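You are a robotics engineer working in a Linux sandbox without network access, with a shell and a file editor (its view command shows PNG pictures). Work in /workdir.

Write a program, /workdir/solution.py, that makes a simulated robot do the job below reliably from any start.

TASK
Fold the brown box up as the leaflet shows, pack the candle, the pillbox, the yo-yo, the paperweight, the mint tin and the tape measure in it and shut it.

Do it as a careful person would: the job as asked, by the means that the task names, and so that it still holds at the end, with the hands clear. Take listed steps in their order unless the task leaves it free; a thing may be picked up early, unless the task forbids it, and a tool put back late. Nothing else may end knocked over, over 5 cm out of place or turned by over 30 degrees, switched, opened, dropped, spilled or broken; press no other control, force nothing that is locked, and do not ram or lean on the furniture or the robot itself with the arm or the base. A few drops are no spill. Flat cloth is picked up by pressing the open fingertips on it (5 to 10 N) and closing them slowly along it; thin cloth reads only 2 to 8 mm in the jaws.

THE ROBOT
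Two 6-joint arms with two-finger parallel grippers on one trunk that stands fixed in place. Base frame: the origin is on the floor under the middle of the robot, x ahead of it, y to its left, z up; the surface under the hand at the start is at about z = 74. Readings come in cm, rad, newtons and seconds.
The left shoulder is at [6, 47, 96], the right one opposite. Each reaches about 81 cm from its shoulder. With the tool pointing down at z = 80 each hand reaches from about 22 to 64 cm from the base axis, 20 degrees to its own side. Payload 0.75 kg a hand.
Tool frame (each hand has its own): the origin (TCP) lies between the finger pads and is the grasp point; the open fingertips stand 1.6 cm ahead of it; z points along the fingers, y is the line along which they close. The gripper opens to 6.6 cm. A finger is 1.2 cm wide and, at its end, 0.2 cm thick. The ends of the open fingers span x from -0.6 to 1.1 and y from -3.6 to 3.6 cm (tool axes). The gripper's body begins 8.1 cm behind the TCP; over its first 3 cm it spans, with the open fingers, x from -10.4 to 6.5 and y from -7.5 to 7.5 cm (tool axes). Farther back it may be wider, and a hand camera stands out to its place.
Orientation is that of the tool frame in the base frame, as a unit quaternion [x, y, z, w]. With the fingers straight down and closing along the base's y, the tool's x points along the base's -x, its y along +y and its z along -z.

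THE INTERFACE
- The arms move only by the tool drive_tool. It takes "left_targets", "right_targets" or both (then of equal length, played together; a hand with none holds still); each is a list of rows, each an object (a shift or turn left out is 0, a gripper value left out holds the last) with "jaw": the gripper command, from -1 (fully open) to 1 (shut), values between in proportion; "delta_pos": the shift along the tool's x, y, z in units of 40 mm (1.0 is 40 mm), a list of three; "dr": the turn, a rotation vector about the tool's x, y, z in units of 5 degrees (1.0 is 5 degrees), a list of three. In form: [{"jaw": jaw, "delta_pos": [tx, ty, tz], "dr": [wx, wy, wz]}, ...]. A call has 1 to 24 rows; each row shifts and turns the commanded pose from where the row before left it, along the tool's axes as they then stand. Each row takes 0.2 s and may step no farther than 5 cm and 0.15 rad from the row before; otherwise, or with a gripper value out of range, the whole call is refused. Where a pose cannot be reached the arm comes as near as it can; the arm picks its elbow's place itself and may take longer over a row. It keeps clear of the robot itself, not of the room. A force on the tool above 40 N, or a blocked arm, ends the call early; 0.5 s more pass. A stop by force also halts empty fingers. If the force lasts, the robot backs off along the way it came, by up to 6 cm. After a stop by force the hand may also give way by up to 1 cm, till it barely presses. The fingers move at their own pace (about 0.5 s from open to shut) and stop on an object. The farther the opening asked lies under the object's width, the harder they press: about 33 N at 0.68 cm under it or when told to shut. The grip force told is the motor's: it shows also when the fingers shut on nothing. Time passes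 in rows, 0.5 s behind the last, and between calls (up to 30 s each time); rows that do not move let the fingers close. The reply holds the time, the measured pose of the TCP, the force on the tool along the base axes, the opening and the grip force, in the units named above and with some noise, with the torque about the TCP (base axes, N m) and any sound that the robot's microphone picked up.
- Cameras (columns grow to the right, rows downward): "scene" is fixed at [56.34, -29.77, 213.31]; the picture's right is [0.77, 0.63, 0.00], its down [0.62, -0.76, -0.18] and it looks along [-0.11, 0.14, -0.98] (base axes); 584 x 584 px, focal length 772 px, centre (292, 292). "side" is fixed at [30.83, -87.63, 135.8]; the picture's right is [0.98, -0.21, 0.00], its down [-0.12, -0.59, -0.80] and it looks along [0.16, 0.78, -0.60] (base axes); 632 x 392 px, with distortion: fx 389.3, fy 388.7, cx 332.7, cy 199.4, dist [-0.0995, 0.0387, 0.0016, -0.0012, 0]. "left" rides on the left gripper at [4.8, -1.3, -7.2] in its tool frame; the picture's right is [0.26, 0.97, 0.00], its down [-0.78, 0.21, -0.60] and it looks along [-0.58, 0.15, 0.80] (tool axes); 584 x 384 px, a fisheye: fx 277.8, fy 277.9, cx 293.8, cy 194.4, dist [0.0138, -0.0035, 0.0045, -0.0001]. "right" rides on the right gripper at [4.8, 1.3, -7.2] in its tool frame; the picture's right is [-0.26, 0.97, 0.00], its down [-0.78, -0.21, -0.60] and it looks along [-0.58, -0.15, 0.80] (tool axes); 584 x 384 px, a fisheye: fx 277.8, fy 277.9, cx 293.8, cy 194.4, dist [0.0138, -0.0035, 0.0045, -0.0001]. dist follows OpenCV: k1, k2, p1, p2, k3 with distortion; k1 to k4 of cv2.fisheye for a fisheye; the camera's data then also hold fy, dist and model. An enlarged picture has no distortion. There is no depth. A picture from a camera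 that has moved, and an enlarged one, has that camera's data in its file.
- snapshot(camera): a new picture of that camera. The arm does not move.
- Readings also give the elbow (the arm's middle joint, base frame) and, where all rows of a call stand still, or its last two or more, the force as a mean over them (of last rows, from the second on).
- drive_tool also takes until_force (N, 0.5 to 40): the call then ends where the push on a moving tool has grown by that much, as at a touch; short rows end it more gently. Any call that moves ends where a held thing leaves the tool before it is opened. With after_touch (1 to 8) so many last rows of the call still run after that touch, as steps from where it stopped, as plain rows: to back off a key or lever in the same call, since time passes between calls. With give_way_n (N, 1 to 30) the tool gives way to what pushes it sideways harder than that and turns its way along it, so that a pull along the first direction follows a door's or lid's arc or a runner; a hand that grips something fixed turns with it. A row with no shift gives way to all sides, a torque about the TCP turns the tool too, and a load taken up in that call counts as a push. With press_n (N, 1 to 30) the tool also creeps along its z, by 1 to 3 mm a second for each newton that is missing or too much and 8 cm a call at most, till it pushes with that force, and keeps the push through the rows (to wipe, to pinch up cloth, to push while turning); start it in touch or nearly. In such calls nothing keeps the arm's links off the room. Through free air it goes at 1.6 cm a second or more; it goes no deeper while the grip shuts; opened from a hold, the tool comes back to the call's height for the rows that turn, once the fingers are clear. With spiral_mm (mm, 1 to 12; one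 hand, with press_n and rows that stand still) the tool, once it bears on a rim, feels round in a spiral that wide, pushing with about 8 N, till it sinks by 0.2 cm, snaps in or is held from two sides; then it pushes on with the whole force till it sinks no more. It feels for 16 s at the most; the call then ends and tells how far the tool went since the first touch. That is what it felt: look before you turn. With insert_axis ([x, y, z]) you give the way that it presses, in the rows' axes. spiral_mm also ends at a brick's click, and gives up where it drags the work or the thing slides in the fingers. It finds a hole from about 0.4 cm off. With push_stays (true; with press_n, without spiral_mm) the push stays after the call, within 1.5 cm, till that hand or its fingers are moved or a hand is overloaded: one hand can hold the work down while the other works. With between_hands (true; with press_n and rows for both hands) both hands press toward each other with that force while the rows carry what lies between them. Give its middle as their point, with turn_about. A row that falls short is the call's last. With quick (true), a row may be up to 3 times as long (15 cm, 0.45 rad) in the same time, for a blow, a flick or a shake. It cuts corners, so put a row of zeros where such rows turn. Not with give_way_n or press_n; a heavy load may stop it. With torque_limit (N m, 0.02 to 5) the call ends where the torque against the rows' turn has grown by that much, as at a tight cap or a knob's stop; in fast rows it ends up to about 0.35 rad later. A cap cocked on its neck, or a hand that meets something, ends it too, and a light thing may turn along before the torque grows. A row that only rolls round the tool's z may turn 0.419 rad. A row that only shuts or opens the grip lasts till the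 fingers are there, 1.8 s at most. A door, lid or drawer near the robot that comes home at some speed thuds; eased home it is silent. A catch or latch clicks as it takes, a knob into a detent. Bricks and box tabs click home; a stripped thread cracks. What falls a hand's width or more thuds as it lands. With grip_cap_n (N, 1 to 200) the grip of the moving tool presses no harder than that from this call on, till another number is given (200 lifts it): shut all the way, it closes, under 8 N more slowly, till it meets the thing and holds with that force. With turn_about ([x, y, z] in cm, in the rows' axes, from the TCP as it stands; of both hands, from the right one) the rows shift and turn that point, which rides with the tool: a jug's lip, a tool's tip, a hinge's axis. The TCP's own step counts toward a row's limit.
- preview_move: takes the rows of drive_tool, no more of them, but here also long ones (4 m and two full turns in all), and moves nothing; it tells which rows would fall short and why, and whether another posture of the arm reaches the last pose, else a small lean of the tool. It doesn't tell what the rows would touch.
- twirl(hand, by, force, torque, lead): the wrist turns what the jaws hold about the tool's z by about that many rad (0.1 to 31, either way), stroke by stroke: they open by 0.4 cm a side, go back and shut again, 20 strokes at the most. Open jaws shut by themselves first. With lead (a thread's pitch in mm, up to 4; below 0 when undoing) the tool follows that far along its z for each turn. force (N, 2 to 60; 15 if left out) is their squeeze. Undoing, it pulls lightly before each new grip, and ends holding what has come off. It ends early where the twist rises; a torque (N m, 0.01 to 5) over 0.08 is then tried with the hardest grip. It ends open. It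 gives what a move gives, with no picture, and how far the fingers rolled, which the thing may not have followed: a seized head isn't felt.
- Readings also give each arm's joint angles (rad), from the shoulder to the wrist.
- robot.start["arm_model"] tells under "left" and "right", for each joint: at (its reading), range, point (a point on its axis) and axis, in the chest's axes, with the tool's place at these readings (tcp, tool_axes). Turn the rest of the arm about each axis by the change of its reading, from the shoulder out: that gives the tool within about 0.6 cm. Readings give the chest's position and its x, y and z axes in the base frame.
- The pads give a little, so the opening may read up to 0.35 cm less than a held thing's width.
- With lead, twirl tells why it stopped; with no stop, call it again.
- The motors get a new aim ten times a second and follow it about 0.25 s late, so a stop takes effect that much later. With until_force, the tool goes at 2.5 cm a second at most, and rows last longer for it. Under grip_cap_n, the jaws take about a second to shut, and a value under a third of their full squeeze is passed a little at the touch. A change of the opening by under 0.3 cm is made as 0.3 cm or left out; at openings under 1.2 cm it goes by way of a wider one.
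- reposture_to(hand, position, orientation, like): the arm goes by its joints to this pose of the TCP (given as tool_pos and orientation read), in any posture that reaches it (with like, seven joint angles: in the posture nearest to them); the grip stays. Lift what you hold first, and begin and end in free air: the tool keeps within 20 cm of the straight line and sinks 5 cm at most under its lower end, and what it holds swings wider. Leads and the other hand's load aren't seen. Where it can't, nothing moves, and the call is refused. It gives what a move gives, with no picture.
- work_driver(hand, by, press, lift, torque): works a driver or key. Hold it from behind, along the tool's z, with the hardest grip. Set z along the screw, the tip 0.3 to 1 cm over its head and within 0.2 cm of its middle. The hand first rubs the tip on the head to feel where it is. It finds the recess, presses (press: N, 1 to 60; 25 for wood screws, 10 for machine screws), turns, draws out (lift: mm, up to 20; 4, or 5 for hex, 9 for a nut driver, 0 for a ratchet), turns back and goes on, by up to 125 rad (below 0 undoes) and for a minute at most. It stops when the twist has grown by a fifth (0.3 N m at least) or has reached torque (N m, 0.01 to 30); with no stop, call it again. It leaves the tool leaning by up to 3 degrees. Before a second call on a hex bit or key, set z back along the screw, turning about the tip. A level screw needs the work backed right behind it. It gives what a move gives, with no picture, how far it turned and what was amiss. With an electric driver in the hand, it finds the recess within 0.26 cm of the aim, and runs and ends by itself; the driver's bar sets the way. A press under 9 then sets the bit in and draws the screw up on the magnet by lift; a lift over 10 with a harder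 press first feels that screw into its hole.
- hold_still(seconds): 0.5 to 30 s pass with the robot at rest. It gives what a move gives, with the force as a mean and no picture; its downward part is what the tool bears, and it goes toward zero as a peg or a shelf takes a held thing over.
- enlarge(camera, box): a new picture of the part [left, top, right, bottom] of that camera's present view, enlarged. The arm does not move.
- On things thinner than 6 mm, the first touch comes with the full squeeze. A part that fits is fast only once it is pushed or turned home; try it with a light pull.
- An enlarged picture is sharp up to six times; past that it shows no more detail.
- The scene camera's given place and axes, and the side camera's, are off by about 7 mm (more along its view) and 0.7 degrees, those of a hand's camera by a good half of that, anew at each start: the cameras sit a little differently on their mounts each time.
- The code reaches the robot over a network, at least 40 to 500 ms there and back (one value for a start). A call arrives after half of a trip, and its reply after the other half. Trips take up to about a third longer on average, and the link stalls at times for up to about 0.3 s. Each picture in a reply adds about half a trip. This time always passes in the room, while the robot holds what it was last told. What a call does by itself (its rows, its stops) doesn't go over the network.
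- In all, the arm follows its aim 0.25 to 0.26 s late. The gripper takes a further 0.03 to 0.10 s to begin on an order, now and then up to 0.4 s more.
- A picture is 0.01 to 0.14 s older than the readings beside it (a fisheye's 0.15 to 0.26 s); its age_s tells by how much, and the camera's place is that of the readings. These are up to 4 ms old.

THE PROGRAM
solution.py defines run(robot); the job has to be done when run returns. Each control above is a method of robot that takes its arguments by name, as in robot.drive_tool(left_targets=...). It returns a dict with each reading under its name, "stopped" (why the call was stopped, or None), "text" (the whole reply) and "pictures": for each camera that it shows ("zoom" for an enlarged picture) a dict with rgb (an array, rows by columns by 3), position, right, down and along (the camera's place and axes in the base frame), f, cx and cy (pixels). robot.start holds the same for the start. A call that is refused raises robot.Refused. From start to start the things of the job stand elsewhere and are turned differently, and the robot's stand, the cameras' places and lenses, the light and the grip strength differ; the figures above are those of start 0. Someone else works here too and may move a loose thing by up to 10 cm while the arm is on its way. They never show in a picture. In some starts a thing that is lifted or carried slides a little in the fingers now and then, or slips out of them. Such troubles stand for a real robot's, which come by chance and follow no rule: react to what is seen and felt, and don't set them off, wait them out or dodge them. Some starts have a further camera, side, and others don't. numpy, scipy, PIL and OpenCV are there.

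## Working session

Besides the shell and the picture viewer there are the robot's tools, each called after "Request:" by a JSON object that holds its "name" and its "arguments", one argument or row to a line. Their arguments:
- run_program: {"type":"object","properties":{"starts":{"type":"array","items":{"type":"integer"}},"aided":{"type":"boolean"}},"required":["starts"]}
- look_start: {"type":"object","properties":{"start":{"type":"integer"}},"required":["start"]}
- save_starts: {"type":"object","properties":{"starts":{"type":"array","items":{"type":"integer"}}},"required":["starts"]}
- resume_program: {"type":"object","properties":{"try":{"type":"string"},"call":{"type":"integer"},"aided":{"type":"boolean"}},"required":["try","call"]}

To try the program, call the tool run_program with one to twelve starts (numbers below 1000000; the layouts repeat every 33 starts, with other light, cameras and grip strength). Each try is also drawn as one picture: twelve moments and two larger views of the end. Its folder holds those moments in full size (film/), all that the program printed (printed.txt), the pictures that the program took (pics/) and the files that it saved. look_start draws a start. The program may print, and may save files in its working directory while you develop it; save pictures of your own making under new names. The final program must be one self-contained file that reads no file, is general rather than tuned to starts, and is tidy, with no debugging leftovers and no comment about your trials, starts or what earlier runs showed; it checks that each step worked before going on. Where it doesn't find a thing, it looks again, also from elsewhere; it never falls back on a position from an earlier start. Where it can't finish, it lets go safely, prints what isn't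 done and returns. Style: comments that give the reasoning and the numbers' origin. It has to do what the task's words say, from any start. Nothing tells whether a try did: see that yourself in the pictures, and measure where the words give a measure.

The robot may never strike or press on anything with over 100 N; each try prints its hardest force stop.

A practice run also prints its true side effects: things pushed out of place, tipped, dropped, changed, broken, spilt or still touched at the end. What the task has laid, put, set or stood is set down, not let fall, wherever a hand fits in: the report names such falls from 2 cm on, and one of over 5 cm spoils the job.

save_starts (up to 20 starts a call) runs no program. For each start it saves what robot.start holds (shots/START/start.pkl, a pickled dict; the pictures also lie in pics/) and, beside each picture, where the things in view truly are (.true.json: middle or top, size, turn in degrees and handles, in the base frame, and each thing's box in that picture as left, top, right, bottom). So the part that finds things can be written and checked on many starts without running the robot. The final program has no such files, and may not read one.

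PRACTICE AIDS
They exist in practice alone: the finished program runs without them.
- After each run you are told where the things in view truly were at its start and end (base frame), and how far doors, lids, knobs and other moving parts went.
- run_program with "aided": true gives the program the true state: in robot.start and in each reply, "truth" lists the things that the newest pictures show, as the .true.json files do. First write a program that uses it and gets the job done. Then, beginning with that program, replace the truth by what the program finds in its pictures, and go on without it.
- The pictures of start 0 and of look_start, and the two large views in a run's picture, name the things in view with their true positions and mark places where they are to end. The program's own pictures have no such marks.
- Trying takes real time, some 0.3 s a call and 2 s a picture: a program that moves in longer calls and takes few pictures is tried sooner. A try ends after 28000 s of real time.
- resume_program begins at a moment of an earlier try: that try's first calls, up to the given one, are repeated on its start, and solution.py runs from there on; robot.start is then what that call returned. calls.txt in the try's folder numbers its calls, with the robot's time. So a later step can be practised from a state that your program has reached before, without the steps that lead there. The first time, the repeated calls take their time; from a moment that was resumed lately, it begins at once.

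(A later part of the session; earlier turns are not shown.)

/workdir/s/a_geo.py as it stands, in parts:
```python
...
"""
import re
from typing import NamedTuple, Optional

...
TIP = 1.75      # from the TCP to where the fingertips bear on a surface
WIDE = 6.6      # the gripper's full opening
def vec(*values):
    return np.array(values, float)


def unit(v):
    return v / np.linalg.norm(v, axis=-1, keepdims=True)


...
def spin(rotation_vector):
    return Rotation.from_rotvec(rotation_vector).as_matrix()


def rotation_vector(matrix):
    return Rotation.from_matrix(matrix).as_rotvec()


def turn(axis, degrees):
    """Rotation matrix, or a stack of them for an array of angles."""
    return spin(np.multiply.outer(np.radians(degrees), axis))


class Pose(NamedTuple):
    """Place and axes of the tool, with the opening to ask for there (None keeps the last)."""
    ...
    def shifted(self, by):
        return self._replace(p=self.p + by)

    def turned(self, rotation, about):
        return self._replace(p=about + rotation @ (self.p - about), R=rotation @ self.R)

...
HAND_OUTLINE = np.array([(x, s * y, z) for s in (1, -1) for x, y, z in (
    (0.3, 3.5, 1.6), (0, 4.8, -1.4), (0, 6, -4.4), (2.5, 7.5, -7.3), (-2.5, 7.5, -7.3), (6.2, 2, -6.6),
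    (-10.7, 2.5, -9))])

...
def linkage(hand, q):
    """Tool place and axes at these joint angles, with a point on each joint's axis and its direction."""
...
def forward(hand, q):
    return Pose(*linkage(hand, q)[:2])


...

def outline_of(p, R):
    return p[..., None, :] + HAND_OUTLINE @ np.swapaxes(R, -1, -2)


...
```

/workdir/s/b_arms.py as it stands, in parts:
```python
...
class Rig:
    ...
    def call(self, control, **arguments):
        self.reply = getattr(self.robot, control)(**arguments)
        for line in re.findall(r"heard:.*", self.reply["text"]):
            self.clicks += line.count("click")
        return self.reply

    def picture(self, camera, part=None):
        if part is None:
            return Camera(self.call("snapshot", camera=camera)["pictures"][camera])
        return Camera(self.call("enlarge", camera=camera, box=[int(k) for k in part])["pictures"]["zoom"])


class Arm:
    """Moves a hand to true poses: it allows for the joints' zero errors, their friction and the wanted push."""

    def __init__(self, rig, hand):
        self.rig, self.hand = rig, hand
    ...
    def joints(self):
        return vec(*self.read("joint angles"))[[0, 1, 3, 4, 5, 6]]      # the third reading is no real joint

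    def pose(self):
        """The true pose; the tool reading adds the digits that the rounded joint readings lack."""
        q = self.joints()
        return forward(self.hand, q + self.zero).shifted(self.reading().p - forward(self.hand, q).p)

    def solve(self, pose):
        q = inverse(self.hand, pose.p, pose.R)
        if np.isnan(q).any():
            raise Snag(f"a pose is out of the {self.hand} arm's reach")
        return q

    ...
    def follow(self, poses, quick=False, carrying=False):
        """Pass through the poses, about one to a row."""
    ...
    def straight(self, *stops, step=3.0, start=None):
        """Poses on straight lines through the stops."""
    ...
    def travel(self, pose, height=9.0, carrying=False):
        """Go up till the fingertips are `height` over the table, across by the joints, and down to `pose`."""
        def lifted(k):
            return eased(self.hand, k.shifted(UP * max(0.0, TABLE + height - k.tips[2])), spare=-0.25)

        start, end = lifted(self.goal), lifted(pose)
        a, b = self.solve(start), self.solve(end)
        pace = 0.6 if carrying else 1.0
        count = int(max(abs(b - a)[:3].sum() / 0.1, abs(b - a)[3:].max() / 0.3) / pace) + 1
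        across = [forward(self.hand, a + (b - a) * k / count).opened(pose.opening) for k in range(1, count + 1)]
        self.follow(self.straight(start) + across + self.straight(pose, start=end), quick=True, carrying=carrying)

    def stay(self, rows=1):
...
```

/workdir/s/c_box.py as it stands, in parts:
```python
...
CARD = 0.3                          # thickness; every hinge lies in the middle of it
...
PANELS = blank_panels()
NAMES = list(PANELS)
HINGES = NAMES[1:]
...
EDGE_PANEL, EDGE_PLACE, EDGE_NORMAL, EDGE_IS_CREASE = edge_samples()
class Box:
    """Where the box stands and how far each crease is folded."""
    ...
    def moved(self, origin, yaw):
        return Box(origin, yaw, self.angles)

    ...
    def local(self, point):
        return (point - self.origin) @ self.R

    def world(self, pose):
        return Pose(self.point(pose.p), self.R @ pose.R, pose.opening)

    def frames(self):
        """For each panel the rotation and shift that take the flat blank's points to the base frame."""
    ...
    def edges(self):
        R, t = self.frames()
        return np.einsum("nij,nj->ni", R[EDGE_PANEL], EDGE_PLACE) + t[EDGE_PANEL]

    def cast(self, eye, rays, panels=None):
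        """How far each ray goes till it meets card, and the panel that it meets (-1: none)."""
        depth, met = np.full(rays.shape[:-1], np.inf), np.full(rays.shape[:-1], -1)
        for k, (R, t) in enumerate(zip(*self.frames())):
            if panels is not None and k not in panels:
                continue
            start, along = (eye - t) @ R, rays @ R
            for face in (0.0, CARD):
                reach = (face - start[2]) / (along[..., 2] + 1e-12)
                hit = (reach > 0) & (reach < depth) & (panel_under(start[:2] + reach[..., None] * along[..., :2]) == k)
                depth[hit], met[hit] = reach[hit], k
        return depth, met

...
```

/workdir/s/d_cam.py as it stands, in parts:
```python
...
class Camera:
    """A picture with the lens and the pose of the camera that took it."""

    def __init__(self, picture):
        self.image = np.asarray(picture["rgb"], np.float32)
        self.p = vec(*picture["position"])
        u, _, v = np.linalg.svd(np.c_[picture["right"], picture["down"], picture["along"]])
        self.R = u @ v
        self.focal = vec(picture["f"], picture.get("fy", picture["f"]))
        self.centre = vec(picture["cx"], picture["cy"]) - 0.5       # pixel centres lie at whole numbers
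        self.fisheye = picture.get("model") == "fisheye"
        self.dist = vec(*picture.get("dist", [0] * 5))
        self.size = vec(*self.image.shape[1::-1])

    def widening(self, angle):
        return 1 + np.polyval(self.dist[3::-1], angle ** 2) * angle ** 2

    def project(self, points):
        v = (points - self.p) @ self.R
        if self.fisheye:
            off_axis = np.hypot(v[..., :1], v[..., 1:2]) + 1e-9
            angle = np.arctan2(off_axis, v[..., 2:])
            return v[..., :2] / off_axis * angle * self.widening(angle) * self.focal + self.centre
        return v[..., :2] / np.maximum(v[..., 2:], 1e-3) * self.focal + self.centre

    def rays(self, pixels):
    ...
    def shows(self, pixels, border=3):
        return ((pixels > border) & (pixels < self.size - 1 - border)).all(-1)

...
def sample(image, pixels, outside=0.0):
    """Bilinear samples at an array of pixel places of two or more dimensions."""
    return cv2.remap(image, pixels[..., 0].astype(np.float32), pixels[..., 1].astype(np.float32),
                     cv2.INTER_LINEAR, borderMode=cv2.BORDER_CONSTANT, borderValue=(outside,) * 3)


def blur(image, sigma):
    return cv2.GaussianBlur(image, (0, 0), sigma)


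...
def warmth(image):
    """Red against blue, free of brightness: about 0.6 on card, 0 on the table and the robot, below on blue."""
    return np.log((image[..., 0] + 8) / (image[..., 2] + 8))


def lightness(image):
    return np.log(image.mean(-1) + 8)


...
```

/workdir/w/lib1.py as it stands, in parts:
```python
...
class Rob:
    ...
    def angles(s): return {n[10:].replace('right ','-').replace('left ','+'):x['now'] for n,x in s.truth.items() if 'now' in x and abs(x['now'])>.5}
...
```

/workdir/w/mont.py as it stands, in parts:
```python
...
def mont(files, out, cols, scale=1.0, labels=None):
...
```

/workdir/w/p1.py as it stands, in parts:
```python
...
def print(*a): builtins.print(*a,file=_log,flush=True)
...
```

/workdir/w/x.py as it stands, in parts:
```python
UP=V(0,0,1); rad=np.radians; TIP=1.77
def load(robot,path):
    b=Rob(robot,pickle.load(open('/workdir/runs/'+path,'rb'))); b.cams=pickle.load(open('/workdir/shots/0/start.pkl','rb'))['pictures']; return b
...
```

```bash
cd /workdir; python3 - <<'E'
import re
def sub(path,a,b):
    s=open(path).read(); assert s.count(a)==1,(path,a,s.count(a)); open(path,'w').write(s.replace(a,b))
sub('s/a_geo.py','import re\n','import copy\nimport re\n')
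sub('s/a_geo.py','''(0.3, 3.5, 1.6), (0, 4.8, -1.4), (0, 6, -4.4), (2.5, 7.5, -7.3), (-2.5, 7.5, -7.3), (6.2, 2, -6.6),
    (-10.7, 2.5, -9))])''','''(0.3, 3.5, 1.6), (0, 4.8, -1.4), (0, 5.4, -2.8), (0, 6, -4.4), (2.5, 7.5, -7.3), (-2.5, 7.5, -7.3),
    (6.2, 2, -6.6), (-10.7, 2.5, -9))])''')
sub('s/a_geo.py','''def outline_of(p, R):''','''def body_of(hand, q, opening=WIDE):
    """Balls, as rows of centre and radius, that cover the arm and its hand."""
    p, R, points, _ = linkage(hand, q)
    links = [(*(a + (b - a) * k), 6.0) for a, b in ((points[1], points[2]), (points[2], points[4]))
             for k in np.linspace(0, 1, 7)]
    fingers = [(0.3, s * (opening / 2 + 0.27 * k), TIP - k, 0.9 + 0.3 * k) for s in (1, -1)
               for k in (0, 1, 2.2, 3.6, 5.2)]
    balls = np.array(fingers + [(0, 5, -9, 4), (0, -5, -9, 4), (0, 0, -13, 7), (-7.5, 0, -12, 5), (5, 0, -8, 2.5)])
    return np.r_[links, np.c_[p + balls[:, :3] @ R.T, balls[:, 3]]]


def hidden_by(balls, eye, points):
    """Which of the points the balls hide from the eye."""
    centres, radii = balls[:, :3] - eye, balls[:, 3]
    squares = (centres ** 2).sum(1)
    along = unit(points - eye) @ centres.T
    return ((along > 0) & (squares - along ** 2 < radii ** 2) & (squares > (radii + 2) ** 2)).any(-1)


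def outline_of(p, R):''')
sub('s/c_box.py','''    def cast(self, eye, rays, panels=None):''','''    def lines(self):
        """Every edge sample on the inner and then on the outer face, and the edge's direction there."""
        R, t = (k[EDGE_PANEL] for k in self.frames())
        middle, out, face = np.einsum("nij,nj->ni", R, EDGE_PLACE) + t, np.einsum("nij,nj->ni", R, EDGE_NORMAL), R[..., 2]
        # The inner faces of a folded crease meet short of the hinge.
        short = EDGE_IS_CREASE * np.tan(np.radians(np.clip(self.edge_angles(), 0, 120) / 2))
        inner = middle + (face - out * short[:, None]) * CARD / 2
        return np.r_[inner, middle - face * CARD / 2], np.tile(np.cross(out, face), (2, 1))

    def edge_angles(self):
        return vec(0, *(self.angles[name] for name in HINGES))[EDGE_PANEL]

    def cast(self, eye, rays):''')
sub('s/c_box.py','''            if panels is not None and k not in panels:
                continue
''','')
sub('s/c_box.py','for face in (0.0, CARD):','for face in (0.0, CARD / 2, CARD):')
sub('s/d_cam.py','''    def __init__(self, picture):
        self.image = np.asarray(picture["rgb"], np.float32)
''','''    def __init__(self, picture, bodies):
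        self.image, self.bodies = np.asarray(picture["rgb"], np.float32), bodies
        smooth = blur(self.image, 0.8)
        self.features = np.dstack([warmth(smooth), lightness(smooth)])
''')
sub('s/d_cam.py','''    def widening(self, angle):''','''    def placed(self, p, R):
        other = copy.copy(self)
        other.p, other.R = p, R
        return other

    def misses(self, points):
        """Which points lie outside the picture or behind the robot."""
        return ~self.shows(self.project(points)) | hidden_by(self.bodies, self.p, points)

    def widening(self, angle):''')
sub('s/b_arms.py','''        if part is None:
            return Camera(self.call("snapshot", camera=camera)["pictures"][camera])
        return Camera(self.call("enlarge", camera=camera, box=[int(k) for k in part])["pictures"]["zoom"])
''','''        if part is None:
            picture = self.call("snapshot", camera=camera)["pictures"][camera]
        else:
            picture = self.call("enlarge", camera=camera, box=[int(k) for k in part])["pictures"]["zoom"]
        return Camera(picture, self.bodies())

    def bodies(self):
        return np.concatenate([arm.body() for arm in self.arms])
''')
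sub('s/b_arms.py','''    def solve(self, pose):''','''    def body(self):
        return body_of(self.hand, self.joints() + self.zero, self.read("width"))

    def solve(self, pose):''')
sub('s/b_arms.py','''        self.follow(self.straight(start) + across + self.straight(pose, start=end), quick=True, carrying=carrying)
''','''        # Quick rows cut corners unless a still row stands in each; the last lets the arm come to rest.
        rise = self.straight(start) + [start] if np.linalg.norm(start.p - self.goal.p) > 0.3 else []
        drop = [end] + self.straight(pose, start=end) if np.linalg.norm(end.p - pose.p) > 0.3 else []
        self.follow(rise + across + drop + [pose], quick=True, carrying=carrying)
''')
E
cat > s/e_fit.py <<'E'


# ------------------------------------------------------------------------------- fitting the box to pictures

class Lines:
    """The lines of the box that a camera should see, and how strongly its picture shows them."""

    def __init__(self, camera, box, panels=None):
        points, along = box.lines()
        wanted = np.tile(~EDGE_IS_CREASE | (box.edge_angles() > 25), 2)
        if panels is not None:
            wanted &= np.tile(np.isin(EDGE_PANEL, panels), 2)
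        index = np.flatnonzero(wanted & ~camera.misses(points))
        sight = points[index] - camera.p
        index = index[box.cast(camera.p, unit(sight))[0] > np.linalg.norm(sight, axis=1) - 0.1]
        pixels = camera.project(points[index])
        tangent = unit(camera.project(points[index] + 0.02 * along[index]) - pixels + 1e-9)
        normal = tangent[:, ::-1] * (1, -1)
        # Card on one side only makes an outline, known by its colour; any other line is a change of shade.
        card = box.cast(camera.p, camera.rays(pixels[:, None] + normal[:, None] * vec(-2.5, -0.4, 0.4, 2.5)[:, None]))[1] >= 0
        polarity = card[:, 1].astype(int) - card[:, 2]
        keep = np.where(polarity == 0, card[:, 0] & card[:, 3], card[:, 0] != card[:, 3])
        self.camera, self.index, self.polarity = camera, index[keep], polarity[keep]
        self.pixels, self.tangent, self.normal = pixels[keep], tangent[keep], normal[keep]
        self.panel = EDGE_PANEL[self.index % len(EDGE_PANEL)]

    def strength(self, radius):
        """Offsets across the lines, and at each of them the step in the picture; 1 is a clear edge."""
        offsets = np.arange(-radius - 1.5, radius + 1.6, 0.5)
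        if not len(self.index):
            return offsets[3:-3], np.zeros((0, len(offsets) - 6))
        across = self.pixels[:, None] + self.normal[:, None] * offsets[:, None]
        profile = np.mean([sample(self.camera.features, across + k * self.tangent[:, None], np.nan)
                           for k in (-1.5, 0, 1.5)], 0)
        step = np.nan_to_num(profile[:, :-6] - profile[:, 6:])
        polarity = self.polarity[:, None]
        return offsets[3:-3], np.where(polarity, polarity * step[..., 0] / 0.3, abs(step[..., 1]) / 0.25)

    def nearest(self, radius):
        """For each line the offset of the nearest clear edge, and whether there is one."""
        offsets, strength = self.strength(radius)
        best = (np.minimum(strength, 0.8) * np.exp(-0.5 * (offsets / radius) ** 2) + 0.1 * strength).argmax(1)
        peak = strength[np.arange(len(best)), best]
        weights = np.clip(strength - peak[:, None] / 2, 0, None) * (abs(offsets - offsets[best][:, None]) <= 2)
        return (weights * offsets).sum(1) / (weights.sum(1) + 1e-9), peak > 0.35

    def support(self, radius=1.5):
        """How well each line is borne out, from 0 to 1."""
        return np.clip(self.strength(radius)[1].max(1), 0, 1)


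class Fit(NamedTuple):
    box: Box
    camera: Camera
    count: int              # outline samples in view
    share: float            # of them, those that the picture bears out
    certainty: np.ndarray   # inverse covariance of the camera's shift and turn


def fit_edges(camera, box, radii, box_play=(0, 0), camera_play=(0, 0), hinges=()):
    """Adjust box, camera and hinges till the model's lines lie on the picture's edges.

    Edges are sought within each of `radii` pixels in turn. A play is how far place (cm) and turn (degrees)
    may be off; 0 holds them fixed."""
    play = np.r_[[camera_play[0]] * 3, [np.radians(camera_play[1])] * 3, [box_play[0]] * 2, box_play[1],
                 [8.0] * len(hinges)]
    free = np.flatnonzero(play)

    def state(x):
        folded = box.folded({name: box.angles[name] + k for name, k in zip(hinges, x[9:])})
        return (camera.placed(camera.p + x[:3], spin(x[3:6]) @ camera.R),
                folded.moved(box.origin + vec(*x[6:8], 0), box.yaw + x[8]))

    def across(x, lines):
        seen_by, shape = state(x)
        return (seen_by.project(shape.lines()[0][lines.index]) * lines.normal).sum(1)

    x, certainty = np.zeros(len(play)), np.eye(len(free))
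    for radius in radii:
        lines = Lines(*state(x))
        offset, found = lines.nearest(radius)
        trust = found * np.where(lines.polarity, 1.0, 0.5 if radius < 5 else 0.0)
        here = across(x, lines)
        slope = np.array([across(x + 0.001 * k, lines) - here for k in np.diag(play)[free]]).T / 0.001
        step, spread = np.zeros(len(free)), max(0.5, radius / 5)
        for _ in range(4):
            # Neighbouring samples err alike, so about six of them count as one.
            weight = trust / (spread ** 2 + (slope @ step - offset) ** 2) / 6
            certainty = slope.T @ (slope * weight[:, None]) + np.eye(len(free))
            step = np.linalg.solve(certainty, slope.T @ (weight * offset) - x[free] / play[free])
        x[free] += step * play[free]
    lines = Lines(*state(x))
    borne = lines.support(1.0)[lines.polarity != 0] > 0.45
    return Fit(*state(x)[::-1], len(borne), borne.sum() / max(len(borne), 1),
               (certainty / np.outer(play[free], play[free]))[:6, :6])


def carried_by(hinge):
    """The panels that turn with this hinge."""
    family = [hinge]
    for name in HINGES:
        if PANELS[name].parent in family:
            family.append(name)
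    return [NAMES.index(name) for name in family]


def likeliest(camera, shapes, hinge):
    """Of several shapes that differ in what a hinge carries, the one whose lines the picture shows best."""
    def score(shape):
        lines = Lines(camera, shape, carried_by(hinge))
        return ((lines.support(2) - 0.4) * np.where(lines.polarity, 1.0, 0.6)).sum()

    return max(shapes, key=score)


# --------------------------------------------------------------------------------------------- calibration

class Sighting(NamedTuple):
    """A hand camera's pose as given by the readings, and as found from the blank (in the blank's frame)."""
    q: np.ndarray
    given: Pose
    found: Pose
    weight: np.ndarray


def true_camera(hand, q, given, zero, mount):
    read, true = forward(hand, q), forward(hand, q + zero)
    return Pose(true.p + true.R @ (read.R.T @ (given.p - read.p) + mount[:3]),
                true.R @ spin(mount[3:]) @ read.R.T @ given.R)


def sighting_of(q, given, fit):
    # The gears' backlash adds about 0.06 cm and 0.004 rad to what the picture leaves open.
    covariance = np.linalg.inv(fit.certainty) + np.diag([0.06 ** 2] * 3 + [0.004 ** 2] * 3)
    return Sighting(q, given, Pose(fit.box.local(fit.camera.p), fit.box.R.T @ fit.camera.R),
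                    np.linalg.cholesky(np.linalg.inv(covariance)).T)


def calibrate(arm, sightings, box, box_play):
    """Find the joints' zero errors and the camera's mount that explain the sightings; returns the blank's pose."""
    # How far each may be off: arm joints, wrist joints, the mount's place and turn, the blank's place and turn.
    play = np.r_[[0.015] * 3, [0.04] * 3, [0.6] * 3, [0.01] * 3, [box_play] * 2, 1.5 * box_play]

    def blank(x):
        return box.moved(box.origin + vec(*x[12:14], 0), box.yaw + x[14])

    def errors(scaled):
        x, gaps = scaled * play, [scaled]
        for seen in sightings:
            model, found = true_camera(arm.hand, seen.q, seen.given, x[:6], x[6:12]), blank(x).world(seen.found)
            gaps.append(seen.weight @ np.r_[model.p - found.p, rotation_vector(model.R @ found.R.T)])
        return np.concatenate(gaps)

    x = least_squares(errors, np.r_[arm.zero, arm.mount, 0, 0, 0] / play, loss="soft_l1", f_scale=2).x * play
    arm.zero, arm.mount = x[:6], x[6:12]
    arm.goal = arm.pose()
    return blank(x)
E
cat > w/load.py <<'E'
import pickle,json,glob,sys,time,os
for f in sorted(glob.glob('/workdir/s/*.py')): exec(compile(open(f).read(),f,'exec'))
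sys.path.insert(0,'/workdir/w'); from mont import mont
np.set_printoptions(precision=2,suppress=True,linewidth=200)
def bodies_of(r): return np.concatenate([body_of(h,vec(*r[h+'_joint angles'])[[0,1,3,4,5,6]],r[h+'_width']) for h in('right','left')])
def start(s):
    st=pickle.load(open(f'/workdir/shots/{s}/start.pkl','rb'))
    T={t['name']:t for f in glob.glob(f'/workdir/shots/{s}/pics/*.true.json') for t in json.load(open(f))['things']}
    return st,T
def draw(cam,box,scale=1):
    im=cv2.resize(np.ascontiguousarray(cam.image[...,::-1]).astype(np.uint8),None,fx=scale,fy=scale); L=Lines(cam,box)
    for u,p,s in zip(L.pixels,L.polarity,L.support(1)):
        cv2.circle(im,tuple(int(k) for k in((u+.5)*scale-.5)*16),10,((0,255,0) if p else(255,255,0)) if s>.45 else ((0,0,255) if p else(255,0,255)),-1,shift=4)
    return im
E
cat > w/t4.py <<'E'
exec(open('/workdir/w/load.py').read())
log=pickle.load(open('runs/007_start0/log.pkl','rb'))['pics']; ims=[]
class A: pass
box=Box((41.4+1.2,-15.2-1.0,74),8+1.5)
for hand in('right','left'):
    arm=A(); arm.hand=hand; arm.zero=np.zeros(6); arm.mount=np.zeros(6); arm.pose=lambda:None; S=[]; b0=box
    for p in log:
        if p['cam']!=hand or p['tag']: continue
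        q=vec(*p['r'][hand+'_joint angles'])[[0,1,3,4,5,6]]; c=Camera(p['p'],np.concatenate([body_of(hand,q+arm.zero)])); given=Pose(c.p,c.R); t0=time.time()
        c=c.placed(*true_camera(hand,q,given,arm.zero,arm.mount)[:2])
        f=fit_edges(c,box,(40,30,20,14,9,6,4,3,3),camera_play=(1,4)); t1=time.time(); S.append(sighting_of(q,given,f))
        box=calibrate(arm,S,b0,2 if hand=='right' else .05)
        print(hand,f.count,round(f.share,2),f.camera.p-c.p,np.degrees(rotation_vector(f.camera.R@c.R.T)),'|',np.degrees(arm.zero),arm.mount[:3],box.origin[:2],round(box.yaw,2),round(t1-t0,1),round(time.time()-t1,1))
        ims.append(draw(f.camera,f.box))
mont(ims[:3]+ims[8:11],'w/m.png',3,1)
E
python3 w/t4.py
```

```text
right 180 0.93 [ 0.35 -1.79  1.21] [0.7  2.63 0.32] | [-0.17 -0.5  -0.2   2.31  1.87 -0.31] [-0.05 -0.12 -0.48] [ 41.83 -14.7 ] 8.59 0.1 0.1
right 132 0.89 [ 0.76  0.79 -0.07] [ 0.15  0.34 -0.06] | [-0.2  -0.52 -0.37  2.51  1.93  0.18] [ 0.75 -0.01 -0.31] [ 41.04 -14.62] 7.99 0.1 0.1
right 73 1.0 [-0.04 -0.17 -0.24] [-0.25  0.02  0.02] | [-0.27 -0.02 -0.46  2.61  1.69 -0.59] [ 0.93 -0.09 -0.63] [ 40.94 -14.47] 8.69 0.1 0.1
right 115 0.98 [0.51 0.14 0.32] [-0.2   1.06 -0.07] | [-0.26 -0.18 -0.27  2.58  1.93 -0.52] [ 0.93 -0.22 -0.63] [ 40.77 -14.7 ] 8.61 0.1 0.2
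right 81 1.0 [ 0.01 -0.32 -0.11] [ 0.42 -0.14 -0.25] | [-0.28 -0.02 -0.38  2.62  1.78 -0.58] [ 0.98 -0.18 -0.68] [ 40.79 -14.61] 8.67 0.1 0.2
right 80 0.94 [ 0.21 -0.1  -0.02] [ 0.24 -0.11  0.73] | [-0.28  0.08 -0.57  2.6   1.79 -0.7 ] [ 0.98 -0.18 -0.68] [ 40.86 -14.55] 8.74 0.1 0.2
right 121 0.99 [ 0.1  -0.07 -0.04] [ 0.16 -0.05 -0.17] | [-0.28  0.07 -0.62  2.65  1.82 -0.58] [ 0.96 -0.19 -0.64] [ 40.85 -14.51] 8.59 0.1 0.3
right 101 0.96 [-0.2   0.1   0.12] [-0.23  0.04  0.1 ] | [-0.28  0.01 -0.44  2.63  1.69 -0.59] [ 0.93 -0.18 -0.68] [ 40.85 -14.52] 8.62 0.1 0.3
left 97 0.95 [-0.35  1.04  1.51] [-3.55  4.46  4.28] | [-1.05 -0.89  0.12  5.17  0.98  1.83] [ 0.22  1.18 -0.52] [ 40.85 -14.53] 8.61 0.1 0.0
left 150 1.0 [-1.49  0.64 -0.18] [0.01 0.15 0.24] | [-1.34 -0.78  1.95  5.47 -0.17  1.48] [ 0.57  0.28 -1.52] [ 40.86 -14.55] 8.61 0.1 0.1
left 127 1.0 [-0.01 -0.41  0.23] [ 0.34 -0.97  0.28] | [-1.54 -1.78  2.09  5.12  0.78  1.45] [ 0.65  0.02 -0.73] [ 40.87 -14.55] 8.59 0.1 0.1
left 159 1.0 [-0.85  0.5  -0.44] [-0.14 -1.07  0.1 ] | [-1.88 -2.62  3.72  5.41 -0.35  1.02] [ 0.34 -0.39 -0.57] [ 40.87 -14.56] 8.59 0.1 0.1
left 144 1.0 [-0.41  0.07 -0.08] [-0.22 -0.52 -0.05] | [-1.81 -2.69  3.72  5.34 -0.24  1.11] [ 0.36 -0.41 -0.5 ] [ 40.87 -14.56] 8.59 0.1 0.1
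left 94 0.88 [-0.09  0.02  0.01] [-0.66  0.17 -0.37] | [-1.8  -2.76  3.68  5.49 -0.22  0.96] [ 0.4  -0.4  -0.43] [ 40.88 -14.57] 8.59 0.2 0.2
left 42 1.0 [0.14 0.18 0.  ] [-0.29 -0.11  0.12] | [-1.83 -2.82  3.68  5.43 -0.14  0.98] [ 0.39 -0.42 -0.38] [ 40.88 -14.58] 8.58 0.1 0.1
left 174 0.96 [-0.36  0.21 -0.08] [-0.05 -0.94  0.49] | [-1.89 -2.81  3.79  5.52 -0.34  0.88] [ 0.34 -0.5  -0.41] [ 40.9  -14.59] 8.56 0.2 0.2
```

```bash
cd /workdir; python3 - <<'E'
s=open('s/e_fit.py').read()
i=s.index('# --------------------------------------------------------------------------------------------- calibration')
s=s[:i]+'''# --------------------------------------------------------------------------------------------- calibration

class Sighting(NamedTuple):
    """A hand camera's pose as the readings give it, and as found from the blank's outline."""
    hand: str
    q: np.ndarray
    given: Pose
    found: Pose
    weight: np.ndarray


def true_camera(hand, q, given, zero, mount):
    read, true = forward(hand, q), forward(hand, q + zero)
    return Pose(true.p + true.R @ (read.R.T @ (given.p - read.p) + mount[:3]),
                true.R @ spin(mount[3:]) @ read.R.T @ given.R)


def sighting_of(hand, q, given, fit):
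    # The gears' backlash adds about 0.06 cm and 0.004 rad to what the picture leaves open.
    covariance = np.linalg.inv(fit.certainty) + np.diag([0.06 ** 2] * 3 + [0.004 ** 2] * 3)
    return Sighting(hand, q, given, Pose(fit.camera.p, fit.camera.R), np.linalg.cholesky(np.linalg.inv(covariance)).T)


def calibrate(arms, sightings, pivot):
    """Find the joints' zero errors and the cameras' mounts that explain the sightings.

    The blank's place is known from the scene camera only, so all that was found from it may be off by a shift
    and a turn on the table; the function that puts this right is returned."""
    # How far each may be off: arm joints, wrist joints, the mount's place and turn; then that shift and turn.
    play = np.r_[np.tile(np.repeat([0.015, 0.04, 0.6, 0.01], 3), 2), 2, 2, 2]
    first = {arm.hand: 12 * k for k, arm in enumerate(arms)}

    def put_right(pose, x):
        return pose.turned(turn(UP, x[26]), pivot).shifted(vec(*x[24:26], 0))

    def errors(scaled):
        x, gaps = scaled * play, [scaled]
        for seen in sightings:
            model = true_camera(seen.hand, seen.q, seen.given, *x[first[seen.hand]:][:12].reshape(2, 6))
            found = put_right(seen.found, x)
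            gaps.append(seen.weight @ np.r_[model.p - found.p, rotation_vector(model.R @ found.R.T)])
        return np.concatenate(gaps)

    guess = np.r_[np.ravel([(arm.zero, arm.mount) for arm in arms]), 0, 0, 0]
    best = least_squares(errors, guess / play, loss="soft_l1", f_scale=2, ftol=1e-3).x * play
    for arm in arms:
        arm.zero, arm.mount = best[first[arm.hand]:][:12].reshape(2, 6)
        arm.goal = arm.pose()
    return lambda pose: put_right(pose, best)
'''
open('s/e_fit.py','w').write(s)
E
cat > w/t4.py <<'E'
exec(open('/workdir/w/load.py').read())
log=pickle.load(open('runs/007_start0/log.pkl','rb'))['pics']; ims=[]
class A: pass
box=Box((41.4+1.2,-15.2-1.0,74),8+1.5); arms={}; S=[]
for hand in('right','left'):
    arm=arms[hand]=A(); arm.hand=hand; arm.zero=np.zeros(6); arm.mount=np.zeros(6); arm.pose=lambda:None
for hand,arm in arms.items():
    for p in log:
        if p['cam']!=hand or p['tag']: continue
        q=vec(*p['r'][hand+'_joint angles'])[[0,1,3,4,5,6]]; c=Camera(p['p'],np.concatenate([body_of(hand,q+arm.zero)])); given=Pose(c.p,c.R); t0=time.time()
        c=c.placed(*true_camera(hand,q,given,arm.zero,arm.mount)[:2])
        f=fit_edges(c,box,(40,30,20,14,9,6,4,3,3),camera_play=(1,4)); t1=time.time(); S.append(sighting_of(hand,q,given,f))
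        fix=calibrate(list(arms.values()),S,box.origin); S=[s._replace(found=fix(s.found)) for s in S]; P=fix(Pose(box.origin,box.R)); box=box.moved(P.p,np.degrees(np.arctan2(P.R[1,0],P.R[0,0])))
        print(hand,f.count,round(f.share,2),f.camera.p-c.p,np.degrees(rotation_vector(f.camera.R@c.R.T)),'|',np.degrees(arm.zero),arm.mount[:3],box.origin[:2],round(box.yaw,2),round(t1-t0,1),round(time.time()-t1,1))
        ims.append(draw(f.camera,f.box))
print(np.degrees(arms['right'].zero),arms['right'].mount)
st=pickle.load(open('runs/007_start0/state_cal.pkl','rb')); print({h:np.degrees(v) for h,v in st['off'].items()},st['mount'],st['box'])
mont(ims[:3]+ims[8:11],'w/m.png',3,1)
E
python3 w/t4.py | tail -12
```

```text
right 121 0.99 [ 0.09 -0.07 -0.03] [ 0.16 -0.05 -0.17] | [ 0.01  0.07 -0.62  2.65  1.82 -0.58] [ 0.97 -0.18 -0.65] [ 40.68 -14.33] 8.87 0.1 0.2
right 101 0.96 [-0.2   0.11  0.12] [-0.24  0.04  0.1 ] | [-0.    0.01 -0.44  2.63  1.69 -0.58] [ 0.93 -0.17 -0.68] [ 40.69 -14.36] 8.88 0.1 0.2
left 99 0.94 [-0.59  1.18  1.48] [-3.59  4.48  4.53] | [-1.18 -0.74 -0.01  5.15  0.97  1.26] [-0.03  0.8  -0.51] [ 41.1  -14.87] 8.11 0.1 0.5
left 144 1.0 [-1.05  0.68 -0.19] [-0.16  0.26  0.21] | [-1.81 -0.31  0.45  5.58  0.82  0.31] [ 0.26 -0.08 -1.06] [ 41.31 -15.17] 7.74 0.1 0.4
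left 125 1.0 [-0.17 -0.29  0.11] [-0.18 -0.41 -0.22] | [-1.58 -0.75  0.35  4.77  1.11  0.93] [ 0.4  -0.1  -0.68] [ 41.31 -15.21] 7.74 0.1 0.3
left 159 1.0 [-0.3   0.55 -0.34] [-0.55 -0.43 -0.29] | [-1.82 -1.25  1.18  5.19  0.49  0.49] [ 0.29 -0.45 -0.51] [ 41.3  -15.34] 7.81 0.1 0.4
left 145 1.0 [-0.14  0.02 -0.04] [-0.16  0.08  0.07] | [-1.76 -1.21  1.07  5.15  0.61  0.6 ] [ 0.29 -0.46 -0.48] [ 41.3  -15.38] 7.81 0.1 0.3
left 92 0.88 [0.05 0.01 0.03] [-0.14  0.48 -0.16] | [-1.73 -1.21  1.    5.24  0.69  0.58] [ 0.3  -0.45 -0.45] [ 41.3 -15.4] 7.83 0.1 0.3
left 42 1.0 [ 0.15 -0.    0.03] [-0.37  0.36 -0.19] | [-1.7  -1.27  1.13  5.25  0.58  0.67] [ 0.32 -0.46 -0.46] [ 41.26 -15.38] 7.91 0.1 0.3
left 152 1.0 [-0.11  0.08 -0.04] [-0.18 -0.25  0.01] | [-1.7  -1.2   1.04  5.28  0.54  0.62] [ 0.31 -0.49 -0.48] [ 41.28 -15.43] 7.88 0.1 0.4
[-1.34 -0.46  0.18  2.49  1.64 -0.81] [ 0.95 -0.2  -0.58 -0.    0.   -0.  ]
{'right': array([-1.29, -0.37,  0.15,  2.71,  1.55, -0.86]), 'left': array([-1.74, -1.3 ,  1.32,  5.36,  0.44,  0.49])} {'right': array([ 0.93, -0.15, -0.6 , -0.  ,  0.  , -0.  ]), 'left': array([ 0.27, -0.47, -0.53,  0.  , -0.  , -0.  ])} [ 41.18 -15.27  74.     0.14]
```

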